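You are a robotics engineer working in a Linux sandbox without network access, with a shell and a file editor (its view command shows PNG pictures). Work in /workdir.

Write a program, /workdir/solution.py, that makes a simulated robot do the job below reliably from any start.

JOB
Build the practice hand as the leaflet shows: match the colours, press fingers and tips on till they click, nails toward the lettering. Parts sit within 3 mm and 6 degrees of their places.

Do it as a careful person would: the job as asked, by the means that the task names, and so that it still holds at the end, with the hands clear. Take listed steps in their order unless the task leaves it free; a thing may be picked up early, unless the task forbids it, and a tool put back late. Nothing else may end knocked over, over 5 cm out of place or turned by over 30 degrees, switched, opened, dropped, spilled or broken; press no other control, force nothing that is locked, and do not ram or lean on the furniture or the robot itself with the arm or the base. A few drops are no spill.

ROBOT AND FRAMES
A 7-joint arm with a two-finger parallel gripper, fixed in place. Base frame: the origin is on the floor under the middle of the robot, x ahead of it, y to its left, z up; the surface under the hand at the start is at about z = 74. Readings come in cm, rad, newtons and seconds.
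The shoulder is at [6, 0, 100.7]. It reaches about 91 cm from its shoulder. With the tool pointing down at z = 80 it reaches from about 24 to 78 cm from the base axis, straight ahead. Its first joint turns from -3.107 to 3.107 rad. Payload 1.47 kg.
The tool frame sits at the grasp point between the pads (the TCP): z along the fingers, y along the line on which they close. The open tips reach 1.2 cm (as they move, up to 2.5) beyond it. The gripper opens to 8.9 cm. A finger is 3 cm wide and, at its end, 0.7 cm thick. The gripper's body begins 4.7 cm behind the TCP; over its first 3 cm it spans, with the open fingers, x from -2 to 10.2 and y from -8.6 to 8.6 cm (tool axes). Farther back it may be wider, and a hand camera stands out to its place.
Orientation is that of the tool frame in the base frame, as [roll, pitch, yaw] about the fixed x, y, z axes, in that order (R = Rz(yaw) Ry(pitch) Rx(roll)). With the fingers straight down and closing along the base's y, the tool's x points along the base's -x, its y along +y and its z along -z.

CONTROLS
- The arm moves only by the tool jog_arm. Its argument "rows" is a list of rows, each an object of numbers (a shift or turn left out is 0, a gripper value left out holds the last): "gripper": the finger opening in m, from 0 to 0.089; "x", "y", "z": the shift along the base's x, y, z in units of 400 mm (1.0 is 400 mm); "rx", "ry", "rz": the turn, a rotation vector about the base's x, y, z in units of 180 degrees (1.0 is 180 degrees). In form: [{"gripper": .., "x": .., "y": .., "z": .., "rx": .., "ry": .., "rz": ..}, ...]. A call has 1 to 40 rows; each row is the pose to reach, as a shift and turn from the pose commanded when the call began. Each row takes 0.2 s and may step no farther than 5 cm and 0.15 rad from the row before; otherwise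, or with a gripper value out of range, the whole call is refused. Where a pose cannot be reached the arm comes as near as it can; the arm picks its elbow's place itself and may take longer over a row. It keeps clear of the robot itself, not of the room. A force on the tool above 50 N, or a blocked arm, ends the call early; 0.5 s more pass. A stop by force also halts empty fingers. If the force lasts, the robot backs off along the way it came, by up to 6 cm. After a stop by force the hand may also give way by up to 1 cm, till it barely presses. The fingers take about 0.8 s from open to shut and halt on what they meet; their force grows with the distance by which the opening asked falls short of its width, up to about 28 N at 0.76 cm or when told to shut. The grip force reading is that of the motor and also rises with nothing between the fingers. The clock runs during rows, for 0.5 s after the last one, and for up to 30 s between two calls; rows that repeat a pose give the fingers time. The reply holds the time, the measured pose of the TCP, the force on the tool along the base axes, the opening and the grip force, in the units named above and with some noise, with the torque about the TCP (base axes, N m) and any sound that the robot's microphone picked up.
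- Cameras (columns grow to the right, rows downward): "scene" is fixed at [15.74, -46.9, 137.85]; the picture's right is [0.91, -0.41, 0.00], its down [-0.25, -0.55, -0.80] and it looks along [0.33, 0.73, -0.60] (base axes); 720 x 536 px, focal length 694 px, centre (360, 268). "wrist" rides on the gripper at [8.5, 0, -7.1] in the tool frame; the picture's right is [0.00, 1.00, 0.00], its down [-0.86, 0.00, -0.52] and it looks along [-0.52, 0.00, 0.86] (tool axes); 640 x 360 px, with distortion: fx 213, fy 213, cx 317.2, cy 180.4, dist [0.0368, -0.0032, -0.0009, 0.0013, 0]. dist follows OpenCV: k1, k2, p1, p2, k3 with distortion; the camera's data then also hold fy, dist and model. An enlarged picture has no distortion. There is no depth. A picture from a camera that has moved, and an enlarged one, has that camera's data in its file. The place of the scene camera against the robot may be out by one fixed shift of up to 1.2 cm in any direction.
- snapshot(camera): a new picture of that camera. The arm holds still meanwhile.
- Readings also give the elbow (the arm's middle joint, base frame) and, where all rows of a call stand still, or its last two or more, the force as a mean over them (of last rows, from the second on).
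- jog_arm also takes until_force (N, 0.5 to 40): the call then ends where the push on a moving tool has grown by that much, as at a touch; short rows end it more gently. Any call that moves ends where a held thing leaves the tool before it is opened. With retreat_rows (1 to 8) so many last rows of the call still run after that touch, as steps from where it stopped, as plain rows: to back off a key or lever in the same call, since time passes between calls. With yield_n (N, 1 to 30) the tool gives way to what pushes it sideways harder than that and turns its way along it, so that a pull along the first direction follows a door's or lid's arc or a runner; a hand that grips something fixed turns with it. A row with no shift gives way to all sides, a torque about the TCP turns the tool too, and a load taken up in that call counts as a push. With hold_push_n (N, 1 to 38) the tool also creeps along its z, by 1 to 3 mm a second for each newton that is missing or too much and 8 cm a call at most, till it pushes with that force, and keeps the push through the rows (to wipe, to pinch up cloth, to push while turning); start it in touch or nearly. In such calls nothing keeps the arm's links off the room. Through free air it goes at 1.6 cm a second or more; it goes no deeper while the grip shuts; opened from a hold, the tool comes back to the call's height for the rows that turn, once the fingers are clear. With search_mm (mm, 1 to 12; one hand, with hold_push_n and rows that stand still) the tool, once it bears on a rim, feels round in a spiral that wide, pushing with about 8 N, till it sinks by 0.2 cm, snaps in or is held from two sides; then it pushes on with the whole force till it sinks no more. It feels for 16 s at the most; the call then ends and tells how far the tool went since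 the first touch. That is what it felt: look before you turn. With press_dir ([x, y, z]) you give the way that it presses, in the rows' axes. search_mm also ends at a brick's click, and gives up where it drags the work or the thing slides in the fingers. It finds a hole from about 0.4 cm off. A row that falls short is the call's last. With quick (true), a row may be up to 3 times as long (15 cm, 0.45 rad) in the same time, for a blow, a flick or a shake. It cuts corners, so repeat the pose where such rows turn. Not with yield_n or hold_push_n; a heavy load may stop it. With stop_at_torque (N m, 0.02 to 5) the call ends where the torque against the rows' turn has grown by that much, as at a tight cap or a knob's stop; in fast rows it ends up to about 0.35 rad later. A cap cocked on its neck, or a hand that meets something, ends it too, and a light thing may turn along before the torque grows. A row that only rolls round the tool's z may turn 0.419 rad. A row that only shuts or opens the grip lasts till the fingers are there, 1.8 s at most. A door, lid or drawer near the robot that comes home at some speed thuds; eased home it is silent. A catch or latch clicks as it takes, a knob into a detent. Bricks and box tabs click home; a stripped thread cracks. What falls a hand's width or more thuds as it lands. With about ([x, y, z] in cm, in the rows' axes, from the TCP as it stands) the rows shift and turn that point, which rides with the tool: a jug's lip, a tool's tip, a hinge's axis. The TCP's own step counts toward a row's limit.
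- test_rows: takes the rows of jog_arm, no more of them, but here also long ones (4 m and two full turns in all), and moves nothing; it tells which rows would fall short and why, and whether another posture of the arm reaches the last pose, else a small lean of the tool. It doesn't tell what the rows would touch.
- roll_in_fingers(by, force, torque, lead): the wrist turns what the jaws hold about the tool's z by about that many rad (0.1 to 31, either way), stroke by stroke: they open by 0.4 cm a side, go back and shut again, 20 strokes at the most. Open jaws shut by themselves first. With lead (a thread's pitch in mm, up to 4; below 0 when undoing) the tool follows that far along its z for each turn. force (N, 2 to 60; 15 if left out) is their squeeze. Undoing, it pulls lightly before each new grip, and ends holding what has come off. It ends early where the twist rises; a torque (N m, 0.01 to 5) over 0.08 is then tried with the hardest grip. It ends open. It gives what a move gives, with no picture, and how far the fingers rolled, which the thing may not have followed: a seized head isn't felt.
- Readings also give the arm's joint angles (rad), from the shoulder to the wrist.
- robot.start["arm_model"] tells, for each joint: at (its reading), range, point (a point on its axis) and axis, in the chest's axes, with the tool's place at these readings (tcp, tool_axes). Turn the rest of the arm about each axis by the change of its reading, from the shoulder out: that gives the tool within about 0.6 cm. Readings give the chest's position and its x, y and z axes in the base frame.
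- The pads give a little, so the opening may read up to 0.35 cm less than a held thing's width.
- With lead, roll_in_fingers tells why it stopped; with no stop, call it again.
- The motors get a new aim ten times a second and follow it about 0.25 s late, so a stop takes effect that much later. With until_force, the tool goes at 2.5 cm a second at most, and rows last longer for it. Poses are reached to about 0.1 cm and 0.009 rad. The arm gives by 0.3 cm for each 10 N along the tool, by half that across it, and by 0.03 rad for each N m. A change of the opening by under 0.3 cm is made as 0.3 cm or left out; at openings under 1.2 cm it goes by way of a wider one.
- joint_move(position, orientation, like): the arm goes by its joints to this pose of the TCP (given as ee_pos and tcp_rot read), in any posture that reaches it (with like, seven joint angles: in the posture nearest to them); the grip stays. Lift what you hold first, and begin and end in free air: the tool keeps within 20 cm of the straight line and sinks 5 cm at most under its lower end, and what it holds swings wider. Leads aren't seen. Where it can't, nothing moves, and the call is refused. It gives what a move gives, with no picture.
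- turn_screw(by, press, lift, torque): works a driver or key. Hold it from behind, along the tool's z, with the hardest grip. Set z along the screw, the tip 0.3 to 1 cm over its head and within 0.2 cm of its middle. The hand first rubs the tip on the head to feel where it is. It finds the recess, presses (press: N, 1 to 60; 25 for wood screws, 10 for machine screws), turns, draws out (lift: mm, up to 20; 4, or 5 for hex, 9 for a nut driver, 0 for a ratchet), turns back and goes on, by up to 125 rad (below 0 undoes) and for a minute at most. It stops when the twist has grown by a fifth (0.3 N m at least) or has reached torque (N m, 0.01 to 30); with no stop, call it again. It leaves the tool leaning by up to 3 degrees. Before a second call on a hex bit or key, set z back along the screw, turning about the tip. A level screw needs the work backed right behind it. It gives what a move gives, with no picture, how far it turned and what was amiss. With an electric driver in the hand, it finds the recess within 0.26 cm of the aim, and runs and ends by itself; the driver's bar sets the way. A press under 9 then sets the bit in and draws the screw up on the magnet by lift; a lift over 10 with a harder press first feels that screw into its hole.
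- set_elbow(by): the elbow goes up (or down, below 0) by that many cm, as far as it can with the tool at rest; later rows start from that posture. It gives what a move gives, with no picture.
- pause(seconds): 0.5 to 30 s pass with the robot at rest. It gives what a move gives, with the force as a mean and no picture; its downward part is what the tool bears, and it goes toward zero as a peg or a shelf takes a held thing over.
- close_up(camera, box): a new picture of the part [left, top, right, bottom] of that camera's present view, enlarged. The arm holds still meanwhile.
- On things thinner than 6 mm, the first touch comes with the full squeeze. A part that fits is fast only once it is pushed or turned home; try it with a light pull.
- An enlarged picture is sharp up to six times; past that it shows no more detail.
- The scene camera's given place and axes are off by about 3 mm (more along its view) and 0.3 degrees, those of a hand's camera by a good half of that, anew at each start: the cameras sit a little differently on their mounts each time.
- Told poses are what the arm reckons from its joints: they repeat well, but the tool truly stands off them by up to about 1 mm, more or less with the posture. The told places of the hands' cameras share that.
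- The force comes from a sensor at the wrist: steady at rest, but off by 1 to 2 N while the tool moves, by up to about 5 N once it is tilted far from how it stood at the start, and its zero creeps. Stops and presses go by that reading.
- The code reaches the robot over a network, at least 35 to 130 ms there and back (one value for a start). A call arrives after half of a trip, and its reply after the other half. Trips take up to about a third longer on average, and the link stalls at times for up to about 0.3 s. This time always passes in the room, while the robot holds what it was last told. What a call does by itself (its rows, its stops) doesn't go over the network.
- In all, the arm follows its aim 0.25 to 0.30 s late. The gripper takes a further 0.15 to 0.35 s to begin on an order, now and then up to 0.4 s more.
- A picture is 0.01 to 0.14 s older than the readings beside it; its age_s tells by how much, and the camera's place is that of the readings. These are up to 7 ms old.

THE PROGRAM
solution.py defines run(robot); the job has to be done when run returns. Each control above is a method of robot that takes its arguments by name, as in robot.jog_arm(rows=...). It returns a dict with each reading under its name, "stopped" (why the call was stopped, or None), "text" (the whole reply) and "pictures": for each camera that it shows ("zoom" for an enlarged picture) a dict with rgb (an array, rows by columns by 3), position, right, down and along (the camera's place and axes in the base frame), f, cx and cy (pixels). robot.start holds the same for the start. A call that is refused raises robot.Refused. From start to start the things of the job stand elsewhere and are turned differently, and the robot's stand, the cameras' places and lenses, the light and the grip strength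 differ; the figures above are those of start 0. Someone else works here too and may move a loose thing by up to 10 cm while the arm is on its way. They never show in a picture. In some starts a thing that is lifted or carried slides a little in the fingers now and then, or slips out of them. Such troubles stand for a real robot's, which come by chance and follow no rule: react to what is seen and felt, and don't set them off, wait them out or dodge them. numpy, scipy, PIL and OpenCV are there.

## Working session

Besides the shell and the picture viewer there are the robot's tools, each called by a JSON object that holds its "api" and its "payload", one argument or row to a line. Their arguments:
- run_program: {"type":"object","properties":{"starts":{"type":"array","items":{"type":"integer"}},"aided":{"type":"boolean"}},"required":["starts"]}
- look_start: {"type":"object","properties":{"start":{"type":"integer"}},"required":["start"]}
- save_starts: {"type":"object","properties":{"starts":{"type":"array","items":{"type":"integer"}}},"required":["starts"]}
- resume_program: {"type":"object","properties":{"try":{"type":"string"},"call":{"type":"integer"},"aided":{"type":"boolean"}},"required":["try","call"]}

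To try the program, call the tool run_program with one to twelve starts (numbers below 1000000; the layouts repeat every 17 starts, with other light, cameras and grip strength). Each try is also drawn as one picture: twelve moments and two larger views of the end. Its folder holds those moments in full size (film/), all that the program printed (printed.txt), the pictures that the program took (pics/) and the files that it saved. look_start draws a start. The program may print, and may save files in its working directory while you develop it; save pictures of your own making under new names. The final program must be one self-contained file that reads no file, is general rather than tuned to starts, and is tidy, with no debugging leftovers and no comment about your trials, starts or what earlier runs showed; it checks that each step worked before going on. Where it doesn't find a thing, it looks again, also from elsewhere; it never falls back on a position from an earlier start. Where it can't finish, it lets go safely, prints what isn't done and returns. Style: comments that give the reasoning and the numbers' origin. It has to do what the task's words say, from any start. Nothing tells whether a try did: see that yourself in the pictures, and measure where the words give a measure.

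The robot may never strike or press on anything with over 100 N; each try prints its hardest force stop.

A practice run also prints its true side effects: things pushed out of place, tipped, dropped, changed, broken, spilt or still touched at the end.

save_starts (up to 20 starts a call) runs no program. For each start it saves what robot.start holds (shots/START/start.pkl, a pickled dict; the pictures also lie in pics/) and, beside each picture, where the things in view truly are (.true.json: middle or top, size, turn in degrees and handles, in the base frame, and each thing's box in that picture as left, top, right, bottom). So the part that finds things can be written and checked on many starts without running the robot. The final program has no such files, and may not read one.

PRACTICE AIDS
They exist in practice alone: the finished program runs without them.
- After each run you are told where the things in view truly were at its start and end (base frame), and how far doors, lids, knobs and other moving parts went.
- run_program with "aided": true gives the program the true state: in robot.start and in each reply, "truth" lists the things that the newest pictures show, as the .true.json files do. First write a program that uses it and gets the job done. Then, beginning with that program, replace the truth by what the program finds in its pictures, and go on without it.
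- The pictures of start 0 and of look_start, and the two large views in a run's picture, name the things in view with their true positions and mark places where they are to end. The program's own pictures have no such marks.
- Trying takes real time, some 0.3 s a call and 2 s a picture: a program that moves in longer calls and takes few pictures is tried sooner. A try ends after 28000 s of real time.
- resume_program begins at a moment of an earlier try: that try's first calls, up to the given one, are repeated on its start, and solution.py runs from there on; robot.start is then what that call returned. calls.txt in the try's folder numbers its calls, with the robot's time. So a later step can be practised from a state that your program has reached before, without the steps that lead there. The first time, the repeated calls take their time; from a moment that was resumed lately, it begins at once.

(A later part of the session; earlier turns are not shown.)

```bash
cd /workdir && grep -h -E " held " runs/016_start*/log.txt | cut -c1-140 | head -70; sed -n 1,75p runs/016_start9/log.txt | cut -c1-170
```

```text
71 t85 held ring q 0.87 slid [0.00 -0.00 -0.01] turned [-0.2 -0.1 -0.1] T(0) d[0.06 -0.15 -0.11] tilt 2/0 yaw -167/13
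73 t89 held ring q 0.88 slid [-0.00 -0.01 0.01] turned [0.0 0.2 -0.1] T(0) d[0.06 -0.13 -0.11] tilt 0/2 yaw -150/30
89 t113 held ring q 0.94 slid [-0.00 -0.12 0.02] turned [-0.0 0.1 -0.0] T(0) d[-0.09 -0.25 -0.09] tilt 1/0 yaw -150/29
96 t128 held ring q 0.96 slid [-0.01 0.02 -0.01] turned [-0.3 -0.1 0.1] T(0) d[0.03 -0.21 -0.09] tilt 0/1 yaw -130/50
102 t140   . jog 2 {'hold_push_n': 10, 'search_mm': 3} [44.83 26.04 78.28] F [0.2 0.3 0.5] o 4.39 28.10 [-0.01 0.03 0.01] stopped in row 2: 
115 t154 held palm q 0.87 slid [-0.01 -0.07 -0.01] turned [-0.4 -0.0 -0.2] T(0) d[-0.10 -0.05 -0.09] tilt 0/0 yaw -83/-83
120 t160 held palm q 0.87 slid [0.02 0.03 -0.02] turned [0.4 0.1 0.2] T(0) d[-0.07 0.00 -0.09] tilt 0/0 yaw -130/-131
138 t182 held red finger q 0.80 slid [-0.02 -0.09 -0.01] turned [0.5 0.3 -0.5] T(0) d[0.02 -0.19 -0.11] tilt 93/94 yaw 151/-43
140 t186 held red finger q 0.82 slid [0.01 0.06 0.04] turned [-0.3 0.3 0.8] T(0) d[0.03 -0.13 -0.12] tilt 90/90 yaw 164/-17
155 t200 held red finger q 0.73 slid [-0.03 -0.10 -0.01] turned [1.4 -0.2 -0.8] T(0) d[0.03 -0.16 -0.10] tilt 93/94 yaw 166/-27
155 t200 held red finger q 0.74 slid [-0.13 -0.10 0.12] turned [5.4 -1.5 -2.5] T(0) d[0.08 -0.01 -0.16] tilt 95/94 yaw 167/-27
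157 t209 held red finger q 0.74 slid [-0.13 0.08 -0.08] turned [-0.0 0.4 1.6] T(0) d[-0.02 0.04 0.04] tilt 1/1 yaw -106/174
157 t209 held red finger q 0.70 slid [-0.55 0.12 0.59] turned [-5.3 14.2 3.4] T(0) d[0.40 0.09 -0.63] tilt 14/1 yaw -110/174
172 t227 held red finger q 0.74 slid [-0.05 -0.07 -0.01] turned [-0.3 0.2 0.5] T(0) d[-0.04 -0.05 -0.09] tilt 1/0 yaw -105/178
172 t227 held red finger q 0.77 slid [-0.13 -0.08 0.07] turned [-0.0 1.2 6.2] T(0) d[-0.06 -0.13 -0.17] tilt 0/0 yaw -111/178
177 t231 held red finger q 0.56 slid [-0.01 0.05 0.02] turned [1.1 0.1 -0.1] T(0) d[-0.03 0.01 -0.05] tilt 1/1 yaw -130/153
177 t231 held red finger q 0.61 slid [-0.12 0.05 0.15] turned [0.8 2.6 -3.6] T(0) d[-0.09 -0.08 -0.17] tilt 3/1 yaw -127/153
199 t260 held red tip q 0.72 slid [0.02 0.05 0.00] turned [-0.5 -0.8 -0.0] T(0) d[0.03 -0.04 -0.15] tilt 91/92 yaw 51/49
199 t260 held red tip q 0.79 slid [0.00 0.05 0.03] turned [-0.2 -2.1 -0.4] T(0) d[0.01 -0.03 -0.17] tilt 93/92 yaw 47/49
201 t267 held red tip q 0.58 slid [-0.05 0.04 -0.05] turned [0.4 0.9 -0.2] T(0) d[-0.00 0.02 0.07] tilt 1/1 yaw 151/151
201 t267 held red tip q 0.70 slid [-0.48 0.04 0.61] turned [-4.5 14.6 1.1] T(0) d[0.42 -0.09 -0.59] tilt 15/1 yaw 145/151
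216 t285 held red tip q 0.79 slid [0.02 0.06 0.08] turned [0.3 -0.0 -1.2] T(0) d[0.15 -0.17 0.18] tilt 2/0 yaw 151/151
221 t291 held red tip q 0.44 slid [-0.00 -0.11 -0.02] turned [-0.7 0.1 -0.3] T(0) d[0.19 0.20 0.22] tilt 1/1 yaw -130/-130
221 t291 held red tip q 0.37 slid [0.21 -0.13 -0.16] turned [-2.0 11.2 3.1] T(0) d[0.31 0.37 0.37] tilt 12/1 yaw -133/-130
232 t316 held red tip q 0.53 slid [-0.02 -0.07 -0.02] turned [0.3 0.1 -0.5] T(0) d[0.16 0.17 0.25] tilt 1/2 yaw -130/-130
232 t316 held red tip q 0.50 slid [0.09 -0.09 -0.11] turned [-1.3 7.8 0.7] T(0) d[0.21 0.26 0.34] tilt 9/2 yaw -131/-130
243 t341 held red tip q 0.52 slid [-0.02 -0.07 -0.03] turned [0.4 0.0 -0.1] T(0) d[0.21 0.20 0.17] tilt 0/3 yaw -130/-130
243 t341 held red tip q 0.51 slid [0.23 -0.07 -0.24] turned [-1.4 10.0 0.4] T(0) d[0.38 0.39 0.39] tilt 10/3 yaw -130/-130
248 t356   . jog 2 {'hold_push_n': 10, 'search_mm': 3} [49.24 31.25 88.39] F [-0.2 0.1 1.9] o 2.09 28.30 [-0.05 0.04 0.00] stopped in row 2:
267 t378 held orange finger q 0.90 slid [-0.00 -0.07 -0.03] turned [1.0 -0.3 -0.5] T(0) d[-0.06 -0.09 -0.06] tilt 91/91 yaw 7/153
269 t384 held orange finger q 0.90 slid [-0.09 -0.03 -0.08] turned [1.0 0.1 -0.0] T(0) d[-0.09 -0.03 -0.04] tilt 1/1 yaw 16/-80
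284 t403 held orange finger q 0.66 slid [-0.04 0.04 0.01] turned [-0.3 -0.5 0.1] T(0) d[0.03 -0.08 -0.10] tilt 1/0 yaw -178/-81
284 t403 held orange finger q 0.64 slid [-0.22 0.07 0.16] turned [-0.9 0.9 -0.8] T(0) d[-0.15 -0.11 -0.25] tilt 1/0 yaw -177/-81
289 t408 held orange finger q 0.71 slid [-0.06 -0.00 -0.01] turned [-1.1 0.9 0.2] T(0) d[-0.01 -0.04 -0.06] tilt 2/1 yaw -130/-33
289 t408 held orange finger q 0.65 slid [-0.07 -0.00 0.11] turned [-1.2 6.4 0.3] T(0) d[-0.02 -0.05 -0.18] tilt 7/1 yaw -131/-33
309 t434 held green finger q 0.87 slid [-0.01 -0.02 -0.01] turned [0.3 -0.2 -0.1] T(0) d[0.05 -0.15 -0.08] tilt 91/91 yaw -152/-150
311 t441 held green finger q 0.86 slid [-0.10 -0.14 -0.07] turned [1.9 0.1 -1.4] T(0) d[-0.13 -0.10 0.13] tilt 0/0 yaw 17/-55
326 t460 held green finger q 0.67 slid [0.02 0.04 0.04] turned [0.2 -0.2 -0.1] T(0) d[0.05 -0.02 -0.06] tilt 1/0 yaw -1/-57
326 t460 held green finger q 0.58 slid [-0.18 0.06 0.23] turned [-0.2 1.3 -2.6] T(0) d[-0.14 -0.04 -0.24] tilt 1/0 yaw 2/-57
328 t462 held green finger q 0.60 slid [0.01 0.00 0.03] turned [-0.1 -0.0 -0.1] T(0) d[0.09 -0.05 -0.08] tilt 0/1 yaw -15/-71
328 t462 held green finger q 0.52 slid [-0.29 0.02 0.32] turned [-0.4 2.2 -2.1] T(0) d[-0.20 0.01 -0.38] tilt 2/1 yaw -13/-71
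344 t486 held green finger q 0.75 slid [-0.01 -0.15 0.01] turned [-0.9 -0.2 -0.9] T(0) d[-0.13 -0.10 -0.08] tilt 1/1 yaw 1/-72
349 t494 held green finger q 0.74 slid [-0.06 0.05 -0.05] turned [0.2 0.9 0.2] T(0) d[-0.03 0.06 0.05] tilt 1/0 yaw -129/159
349 t494 held green finger q 0.71 slid [-0.14 0.06 0.05] turned [0.1 2.9 4.1] T(0) d[-0.08 -0.01 -0.04] tilt 3/0 yaw -133/159
370 t523 held blue finger q 0.63 slid [-0.00 0.03 0.05] turned [-0.2 -0.5 -0.0] T(0) d[0.09 0.00 -0.01] tilt 1/0 yaw 9/-90
370 t523 held blue finger q 0.62 slid [-0.24 0.05 0.26] turned [-0.7 1.6 -3.0] T(0) d[-0.15 -0.05 -0.22] tilt 1/0 yaw 12/-90
376 t537 held blue finger q 0.70 slid [-0.03 -0.13 0.01] turned [-0.2 0.1 0.8] T(0) d[-0.10 0.00 -0.01] tilt 0/1 yaw 104/6
376 t537 held blue finger q 0.71 slid [-0.17 -0.14 0.13] turned [-0.1 1.4 15.0] T(0) d[-0.07 -0.13 -0.12] tilt 1/1 yaw 90/6
391 t556 held blue finger q 0.82 slid [-0.01 0.04 0.04] turned [0.3 -0.2 0.1] T(0) d[0.03 0.01 -0.00] tilt 1/0 yaw -177/7
396 t561 held blue finger q 0.84 slid [-0.05 -0.06 -0.00] turned [-0.2 -0.0 -0.2] T(0) d[0.00 0.02 -0.01] tilt 0/1 yaw -130/54
418 t590 held purple finger q 0.54 slid [0.01 0.01 0.04] turned [0.5 -0.1 -0.1] T(0) d[-0.05 -0.02 -0.09] tilt 1/0 yaw -0/-90
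418 t590 held purple finger q 0.72 slid [-0.23 0.07 0.27] turned [-1.5 3.0 -2.7] T(0) d[-0.29 -0.08 -0.32] tilt 3/0 yaw 2/-90
421 t594 held purple finger q 0.85 slid [-0.00 -0.00 -0.01] turned [0.1 -0.3 0.1] T(0) d[-0.20 -0.10 -0.32] tilt 0/3 yaw -0/-92
436 t611 held purple finger q 0.72 slid [-0.07 0.00 -0.05] turned [0.6 -0.3 -0.2] T(0) d[-0.09 0.02 -0.17] tilt 1/0 yaw 0/-93
436 t611 held purple finger q 0.70 slid [-0.05 0.00 -0.08] turned [1.5 -1.7 1.4] T(0) d[-0.06 0.02 -0.15] tilt 1/0 yaw -2/-93
438 t614 held purple finger q 0.68 slid [0.00 0.01 0.02] turned [0.1 -0.3 -0.0] T(0) d[-0.07 0.01 -0.15] tilt 1/1 yaw -15/-108
438 t614 held purple finger q 0.68 slid [-0.04 -0.01 0.06] turned [2.0 -1.2 2.9] T(0) d[-0.12 0.03 -0.16] tilt 2/1 yaw -18/-108
453 t631 held purple finger q 0.71 slid [-0.05 0.02 -0.04] turned [0.4 -0.3 -0.3] T(0) d[-0.09 -0.07 -0.17] tilt 1/0 yaw -15/-107
453 t631 held purple finger q 0.72 slid [-0.09 0.02 -0.00] turned [0.9 -0.2 0.8] T(0) d[-0.13 -0.07 -0.19] tilt 1/0 yaw -16/-107
455 t633 held purple finger q 0.69 slid [0.02 0.01 0.00] turned [0.2 -0.3 0.0] T(0) d[-0.08 0.08 -0.12] tilt 0/1 yaw -45/-137
455 t633 held purple finger q 0.69 slid [0.05 0.01 -0.02] turned [0.7 -1.4 1.1] T(0) d[-0.05 0.06 -0.11] tilt 1/1 yaw -46/-137
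470 t653 held purple finger q 0.73 slid [-0.03 -0.08 -0.06] turned [-0.1 -0.2 0.8] T(0) d[-0.12 -0.07 -0.13] tilt 1/0 yaw -46/-137
470 t653 held purple finger q 0.76 slid [0.02 -0.08 -0.10] turned [2.6 -0.9 6.8] T(0) d[-0.11 -0.01 -0.11] tilt 1/0 yaw -52/-137
472 t656 held purple finger q 0.72 slid [-0.00 0.03 0.03] turned [0.0 -0.3 -0.5] T(0) d[-0.09 -0.07 -0.11] tilt 0/1 yaw -44/-136
472 t656 held purple finger q 0.74 slid [-0.03 0.03 0.06] turned [-0.4 -0.5 -1.5] T(0) d[-0.11 -0.10 -0.12] tilt 1/1 yaw -43/-136
487 t673 held purple finger q 0.70 slid [-0.04 0.00 0.01] turned [0.1 -0.8 -0.2] T(0) d[0.03 -0.05 -0.12] tilt 0/0 yaw 0/-136
487 t673 held purple finger q 0.76 slid [-0.21 0.04 0.16] turned [-1.2 0.4 -2.9] T(0) d[-0.13 -0.09 -0.28] tilt 2/0 yaw 3/-136
494 t692 held purple finger q 0.60 slid [0.03 -0.04 0.03] turned [-2.4 -0.2 -0.0] T(0) d[-0.01 -0.02 -0.13] tilt 3/0 yaw -130/94
494 t692 held purple finger q 0.76 slid [-0.13 -0.14 0.17] turned [1.0 -0.2 11.7] T(0) d[0.17 0.05 -0.27] tilt 1/0 yaw -142/94
515 t718 held orange tip q 0.71 slid [0.02 0.03 0.01] turned [0.7 0.3 -0.4] T(0) d[0.02 -0.16 -0.05] tilt 92/92 yaw -9/-11
2 t1   . jog 3  [2.70 50.64 103.91] F [0.4 0.0 -0.1] o 8.88 0.10   
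3 t6   . jog 17  [15.29 52.52 107.01] F [0.2 -0.2 0.2] o 8.88 0.10   
3 t6 cfm travelled 17 [1.4 -0.1 0.0 2.0 0.0 0.9 -0.0] [0.0 0.0 -0.0 -0.0 -0.0 -0.0 0.0]
5 t7   . jog 1  [15.28 52.51 107.02] F [0.1 -0.1 0.0] o 4.00 0.00   
7 t8   . jog 1  [15.29 52.51 107.02] F [0.1 -0.2 -0.1] o 8.88 0.00   
7 t8 calibrated True [-0.02 -0.05 -0.09] [1.11 1.11 1.14]
9 t11   . jog 5  [8.40 69.54 106.99] F [0.2 -0.3 -0.2] o 8.88 0.00   
9 t11 cfm travelled 5 [1.5 0.5 0.0 1.2 -0.0 1.1 0.0] [0.0 0.0 -0.1 -0.0 0.0 0.0 -0.0]
15 t13   . jog 4  [-6.53 68.49 106.96] F [-0.1 -0.3 -0.1] o 8.88 0.00   
15 t13 cfm travelled 4 [1.6 0.5 0.3 1.2 -0.2 1.1 0.1] [0.1 -0.0 -0.2 -0.0 0.1 -0.0 -0.1]
21 t18   . jog 15  [35.28 34.57 106.95] F [0.2 -0.2 0.0] o 8.88 0.00   
21 t18  travelled 15 [0.9 -0.4 0.0 2.2 0.0 0.9 -0.0] [0.4 -0.0 -0.3 -0.0 -0.2 0.0 0.1]
27 t21   . jog 4  [23.15 41.90 106.93] F [0.3 -0.3 -0.1] o 8.88 0.00   
27 t21 cfm travelled 4 [1.2 -0.4 0.0 2.2 0.0 0.9 -0.0] [0.2 -0.0 -0.2 -0.0 -0.1 0.0 0.1]
32 t21 recognise base [0.83, 0.29] T(0) d[-0.02 0.02 -0.27] tilt 0/0 yaw 154/-26
32 t21 lettering -0.35950878
32 t21 recognise ring [0.97, 0.95, 0.42] T(0) d[-0.13 -0.10 -0.33] tilt 3/0 yaw 52/51
32 t21 rested ring 0.96 [0.05 0.01 0.11]
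32 t21 recognise palm [0.97] T(0) d[-0.00 -0.03 -0.03] tilt 0/0 yaw 125/125
32 t21 rested palm 0.97 [-0.00 0.00 -0.00]
32 t21 recognise red finger [0.91, 0.56, 0.53, 0.32] T(0) d[0.14 -0.07 -0.19] tilt 95/94 yaw 53/143
32 t21 rested red finger 0.90 [-0.00 0.01 -0.03]
32 t21 recognise orange finger [0.92, 0.46, 0.45, 0.44] T(0) d[0.16 0.02 -0.12] tilt 91/91 yaw -20/-22
32 t21 rested orange finger 0.92 [-0.04 0.00 0.07]
32 t21 recognise green finger [0.96, 0.96, 0.16] T(0) d[0.10 -0.00 -0.19] tilt 91/91 yaw -93/86
32 t21 rested green finger 0.96 [0.00 0.00 0.01]
32 t21 recognise blue finger [0.91] T(0) d[0.05 -0.11 -0.16] tilt 94/91 yaw -48/44
32 t21 rested blue finger 0.92 [-0.01 0.01 0.02]
32 t21 recognise purple finger [0.86, 0.39, 0.36, 0.27] T(0) d[0.15 -0.04 -0.25] tilt 95/92 yaw 80/-110
32 t21 rested purple finger 0.89 [-0.04 0.02 0.05]
32 t21 recognise red tip [0.89, 0.73, 0.34, 0.33] T(0) d[0.04 0.02 -0.09] tilt 91/93 yaw -46/-51
32 t21 rested red tip 0.90 [0.01 0.00 0.06]
32 t21 recognise orange tip [0.8, 0.76, 0.73, 0.39] T(0) d[0.11 0.00 -0.12] tilt 88/91 yaw 160/174
32 t21 rested orange tip 0.81 [0.00 0.01 0.00]
32 t21 recognise green tip [0.93, 0.92, 0.6, 0.48] T(0) d[0.04 -0.07 -0.25] tilt 93/92 yaw 65/74
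32 t21 rested green tip 0.92 [-0.02 0.01 0.09]
32 t21 recognise blue tip [0.88, 0.87, 0.85, 0.31] T(0) d[0.02 -0.02 -0.01] tilt 95/92 yaw 63/73
32 t21 rested blue tip 0.88 [0.01 0.00 0.04]
32 t21 recognise purple tip [0.83, 0.82, 0.78, 0.72] T(0) d[0.12 -0.06 -0.09] tilt 93/92 yaw 100/104
32 t21 rested purple tip 0.78 [0.01 -0.01 0.06]
32 t21 survey
32 t21 ==== build ring 0 cpu 11
33 t34   . jog 13  [-10.36 68.03 88.21] F [0.1 -0.7 0.1] o 8.88 0.10   
33 t34  travelled 13 [1.6 0.8 0.4 1.2 -0.6 1.1 1.2] [0.2 -0.0 -0.3 0.0 0.3 -0.1 -0.1]
36 t34 confirm ring q 1.00 v1 moved [0.00 0.11 0.17] 1.7 T(0) d[-0.09 0.01 -0.06] tilt 0/0 yaw 52/51
36 t34 grasp ring fit merit -0.14 lean 15 camz 0.25 w 4.40 open 5.60 q [1.6 1.1 0.4 0.9 -0.6 1.0 1.2]
37 t37   . jog 3  [-6.50 72.96 80.50] F [0.4 -0.4 -0.6] o 5.55 0.00   
37 t37  travelled 3 [1.6 1.1 0.4 0.9 -0.6 1.1 1.1] [0.1 -0.0 -0.3 0.0 0.3 -0.1 -0.1]
38 t37 confirm ring q 0.99 v1 moved [0.05 0.01 -0.08] 1.0 T(0) d[-0.05 0.02 -0.13] tilt 1/0 yaw 52/51
38 t37 grasp ring fit merit -0.13 lean 16 camz 0.27 w 4.40 open 5.60 q [1.6 1.1 0.4 0.9 -0.7 1.0 1.2]
39 t38   . jog 1  [-6.55 73.01 80.40] F [0.2 -0.2 -0.1] o 5.55 0.00   
40 t40   . jog 7 {'until_force': 4.0} [-6.52 72.99 77.45] F [0.4 -0.5 0.0] o 5.55 0.20   
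41 t41   . jog 1  [-6.54 72.99 77.52] F [0.4 0.6 1.9] o 4.40 28.30   
42 t42   . jog 2  [-6.49 72.97 79.32] F [0.2 -0.5 -0.7] o 4.40 28.40   
43 t42 held ring q 0.91 slid [-0.01 -0.00 -0.04] turned [0.3 -0.1 0.3] T(0) d[-0.03 -0.01 -0.10] tilt 1/0 yaw 51/52
44 t46   . jog 12  [3.05 58.67 86.50] F [0.2 -0.3 -1.0] o 4.40 27.90   
44 t46 cfm travelled 12 [1.5 0.5 0.1 1.6 -0.2 1.0 2.2] [0.2 0.0 -0.2 -0.0 0.1 0.0 -0.1]
45 t46 cfm base q 0.84 v1 moved [0.10 0.04 0.11] 0.4 T(0) d[0.09 0.06 -0.15] tilt 0/0 yaw -26/-26
46 t46 cfm base q 0.97 v1 moved [0.00 -0.00 0.00] 0.2 T(0) d[0.09 0.06 -0.15] tilt 0/0 yaw -26/-26
47 t47   . jog 3  [10.09 55.39 83.10] F [0.1 -0.3 -0.7] o 4.40 28.00   
47 t47 cfm travelled 3 [1.5 0.5 0.1 1.7 -0.3 1.0 2.2] [0.2 0.0 -0.2 0.0 0.1 -0.0 -0.1]
48 t47 held ring q 0.90 slid [0.10 -0.02 0.06] turned [0.3 0.7 0.2] T(0) d[0.05 0.07 -0.16] tilt 1/1 yaw -26/-26
49 t47 cfm base q 0.97 v1 moved [-0.01 -0.00 0.01] 0.1 T(0) d[0.08 0.06 -0.14] tilt 0/0 yaw -26/-26
50 t48   . jog 2 {'until_force': 5.0} [10.07 55.47 82.60] F [0.1 -0.2 -0.7] o 4.40 27.20   
51 t48 over
52 t52   . jog 15 {'until_force': 5.0} [10.01 55.50 78.57] F [0.2 -0.4 0.0] o 4.40 28.30  stopped in row 15: FORCE 
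52 t52 slid [-0.03 0.03 0.04]
53 t54   . jog 1  [10.00 55.50 78.57] F [0.2 -0.2 -0.1] o 5.40 0.00   
54 t55   . jog 2  [9.99 55.50 81.61] F [0.2 -0.4 -0.4] o 5.40 0.00   
54 t55 ==== build palm 0 cpu 12
55 t60   . jog 22  [15.10 67.96 101.00] F [0.1 -0.4 -0.5] o 5.40 0.00   
55 t60  travelled 22 [1.3 0.6 0.1 1.1 0.1 1.3 -0.8] [-0.2 0.0 0.3 -0.0 -0.2 -0.0 0.1]
58 t60 cfm palm q 0.97 v1 moved [0.06 0.00 -0.15] 0.3 T(0) d[0.06 -0.03 -0.18] tilt 0/0 yaw 125/125
58 t60 grasp palm fit merit -0.99 lean 20 camz 0.34 w 3.20 open 4.80 q [1.4 1.0 0.2 1.1 0.1 0.8 -0.8]
59 t62   . jog 4  [10.82 74.35 88.24] F [0.9 -0.1 0.7] o 4.80 0.00   
```

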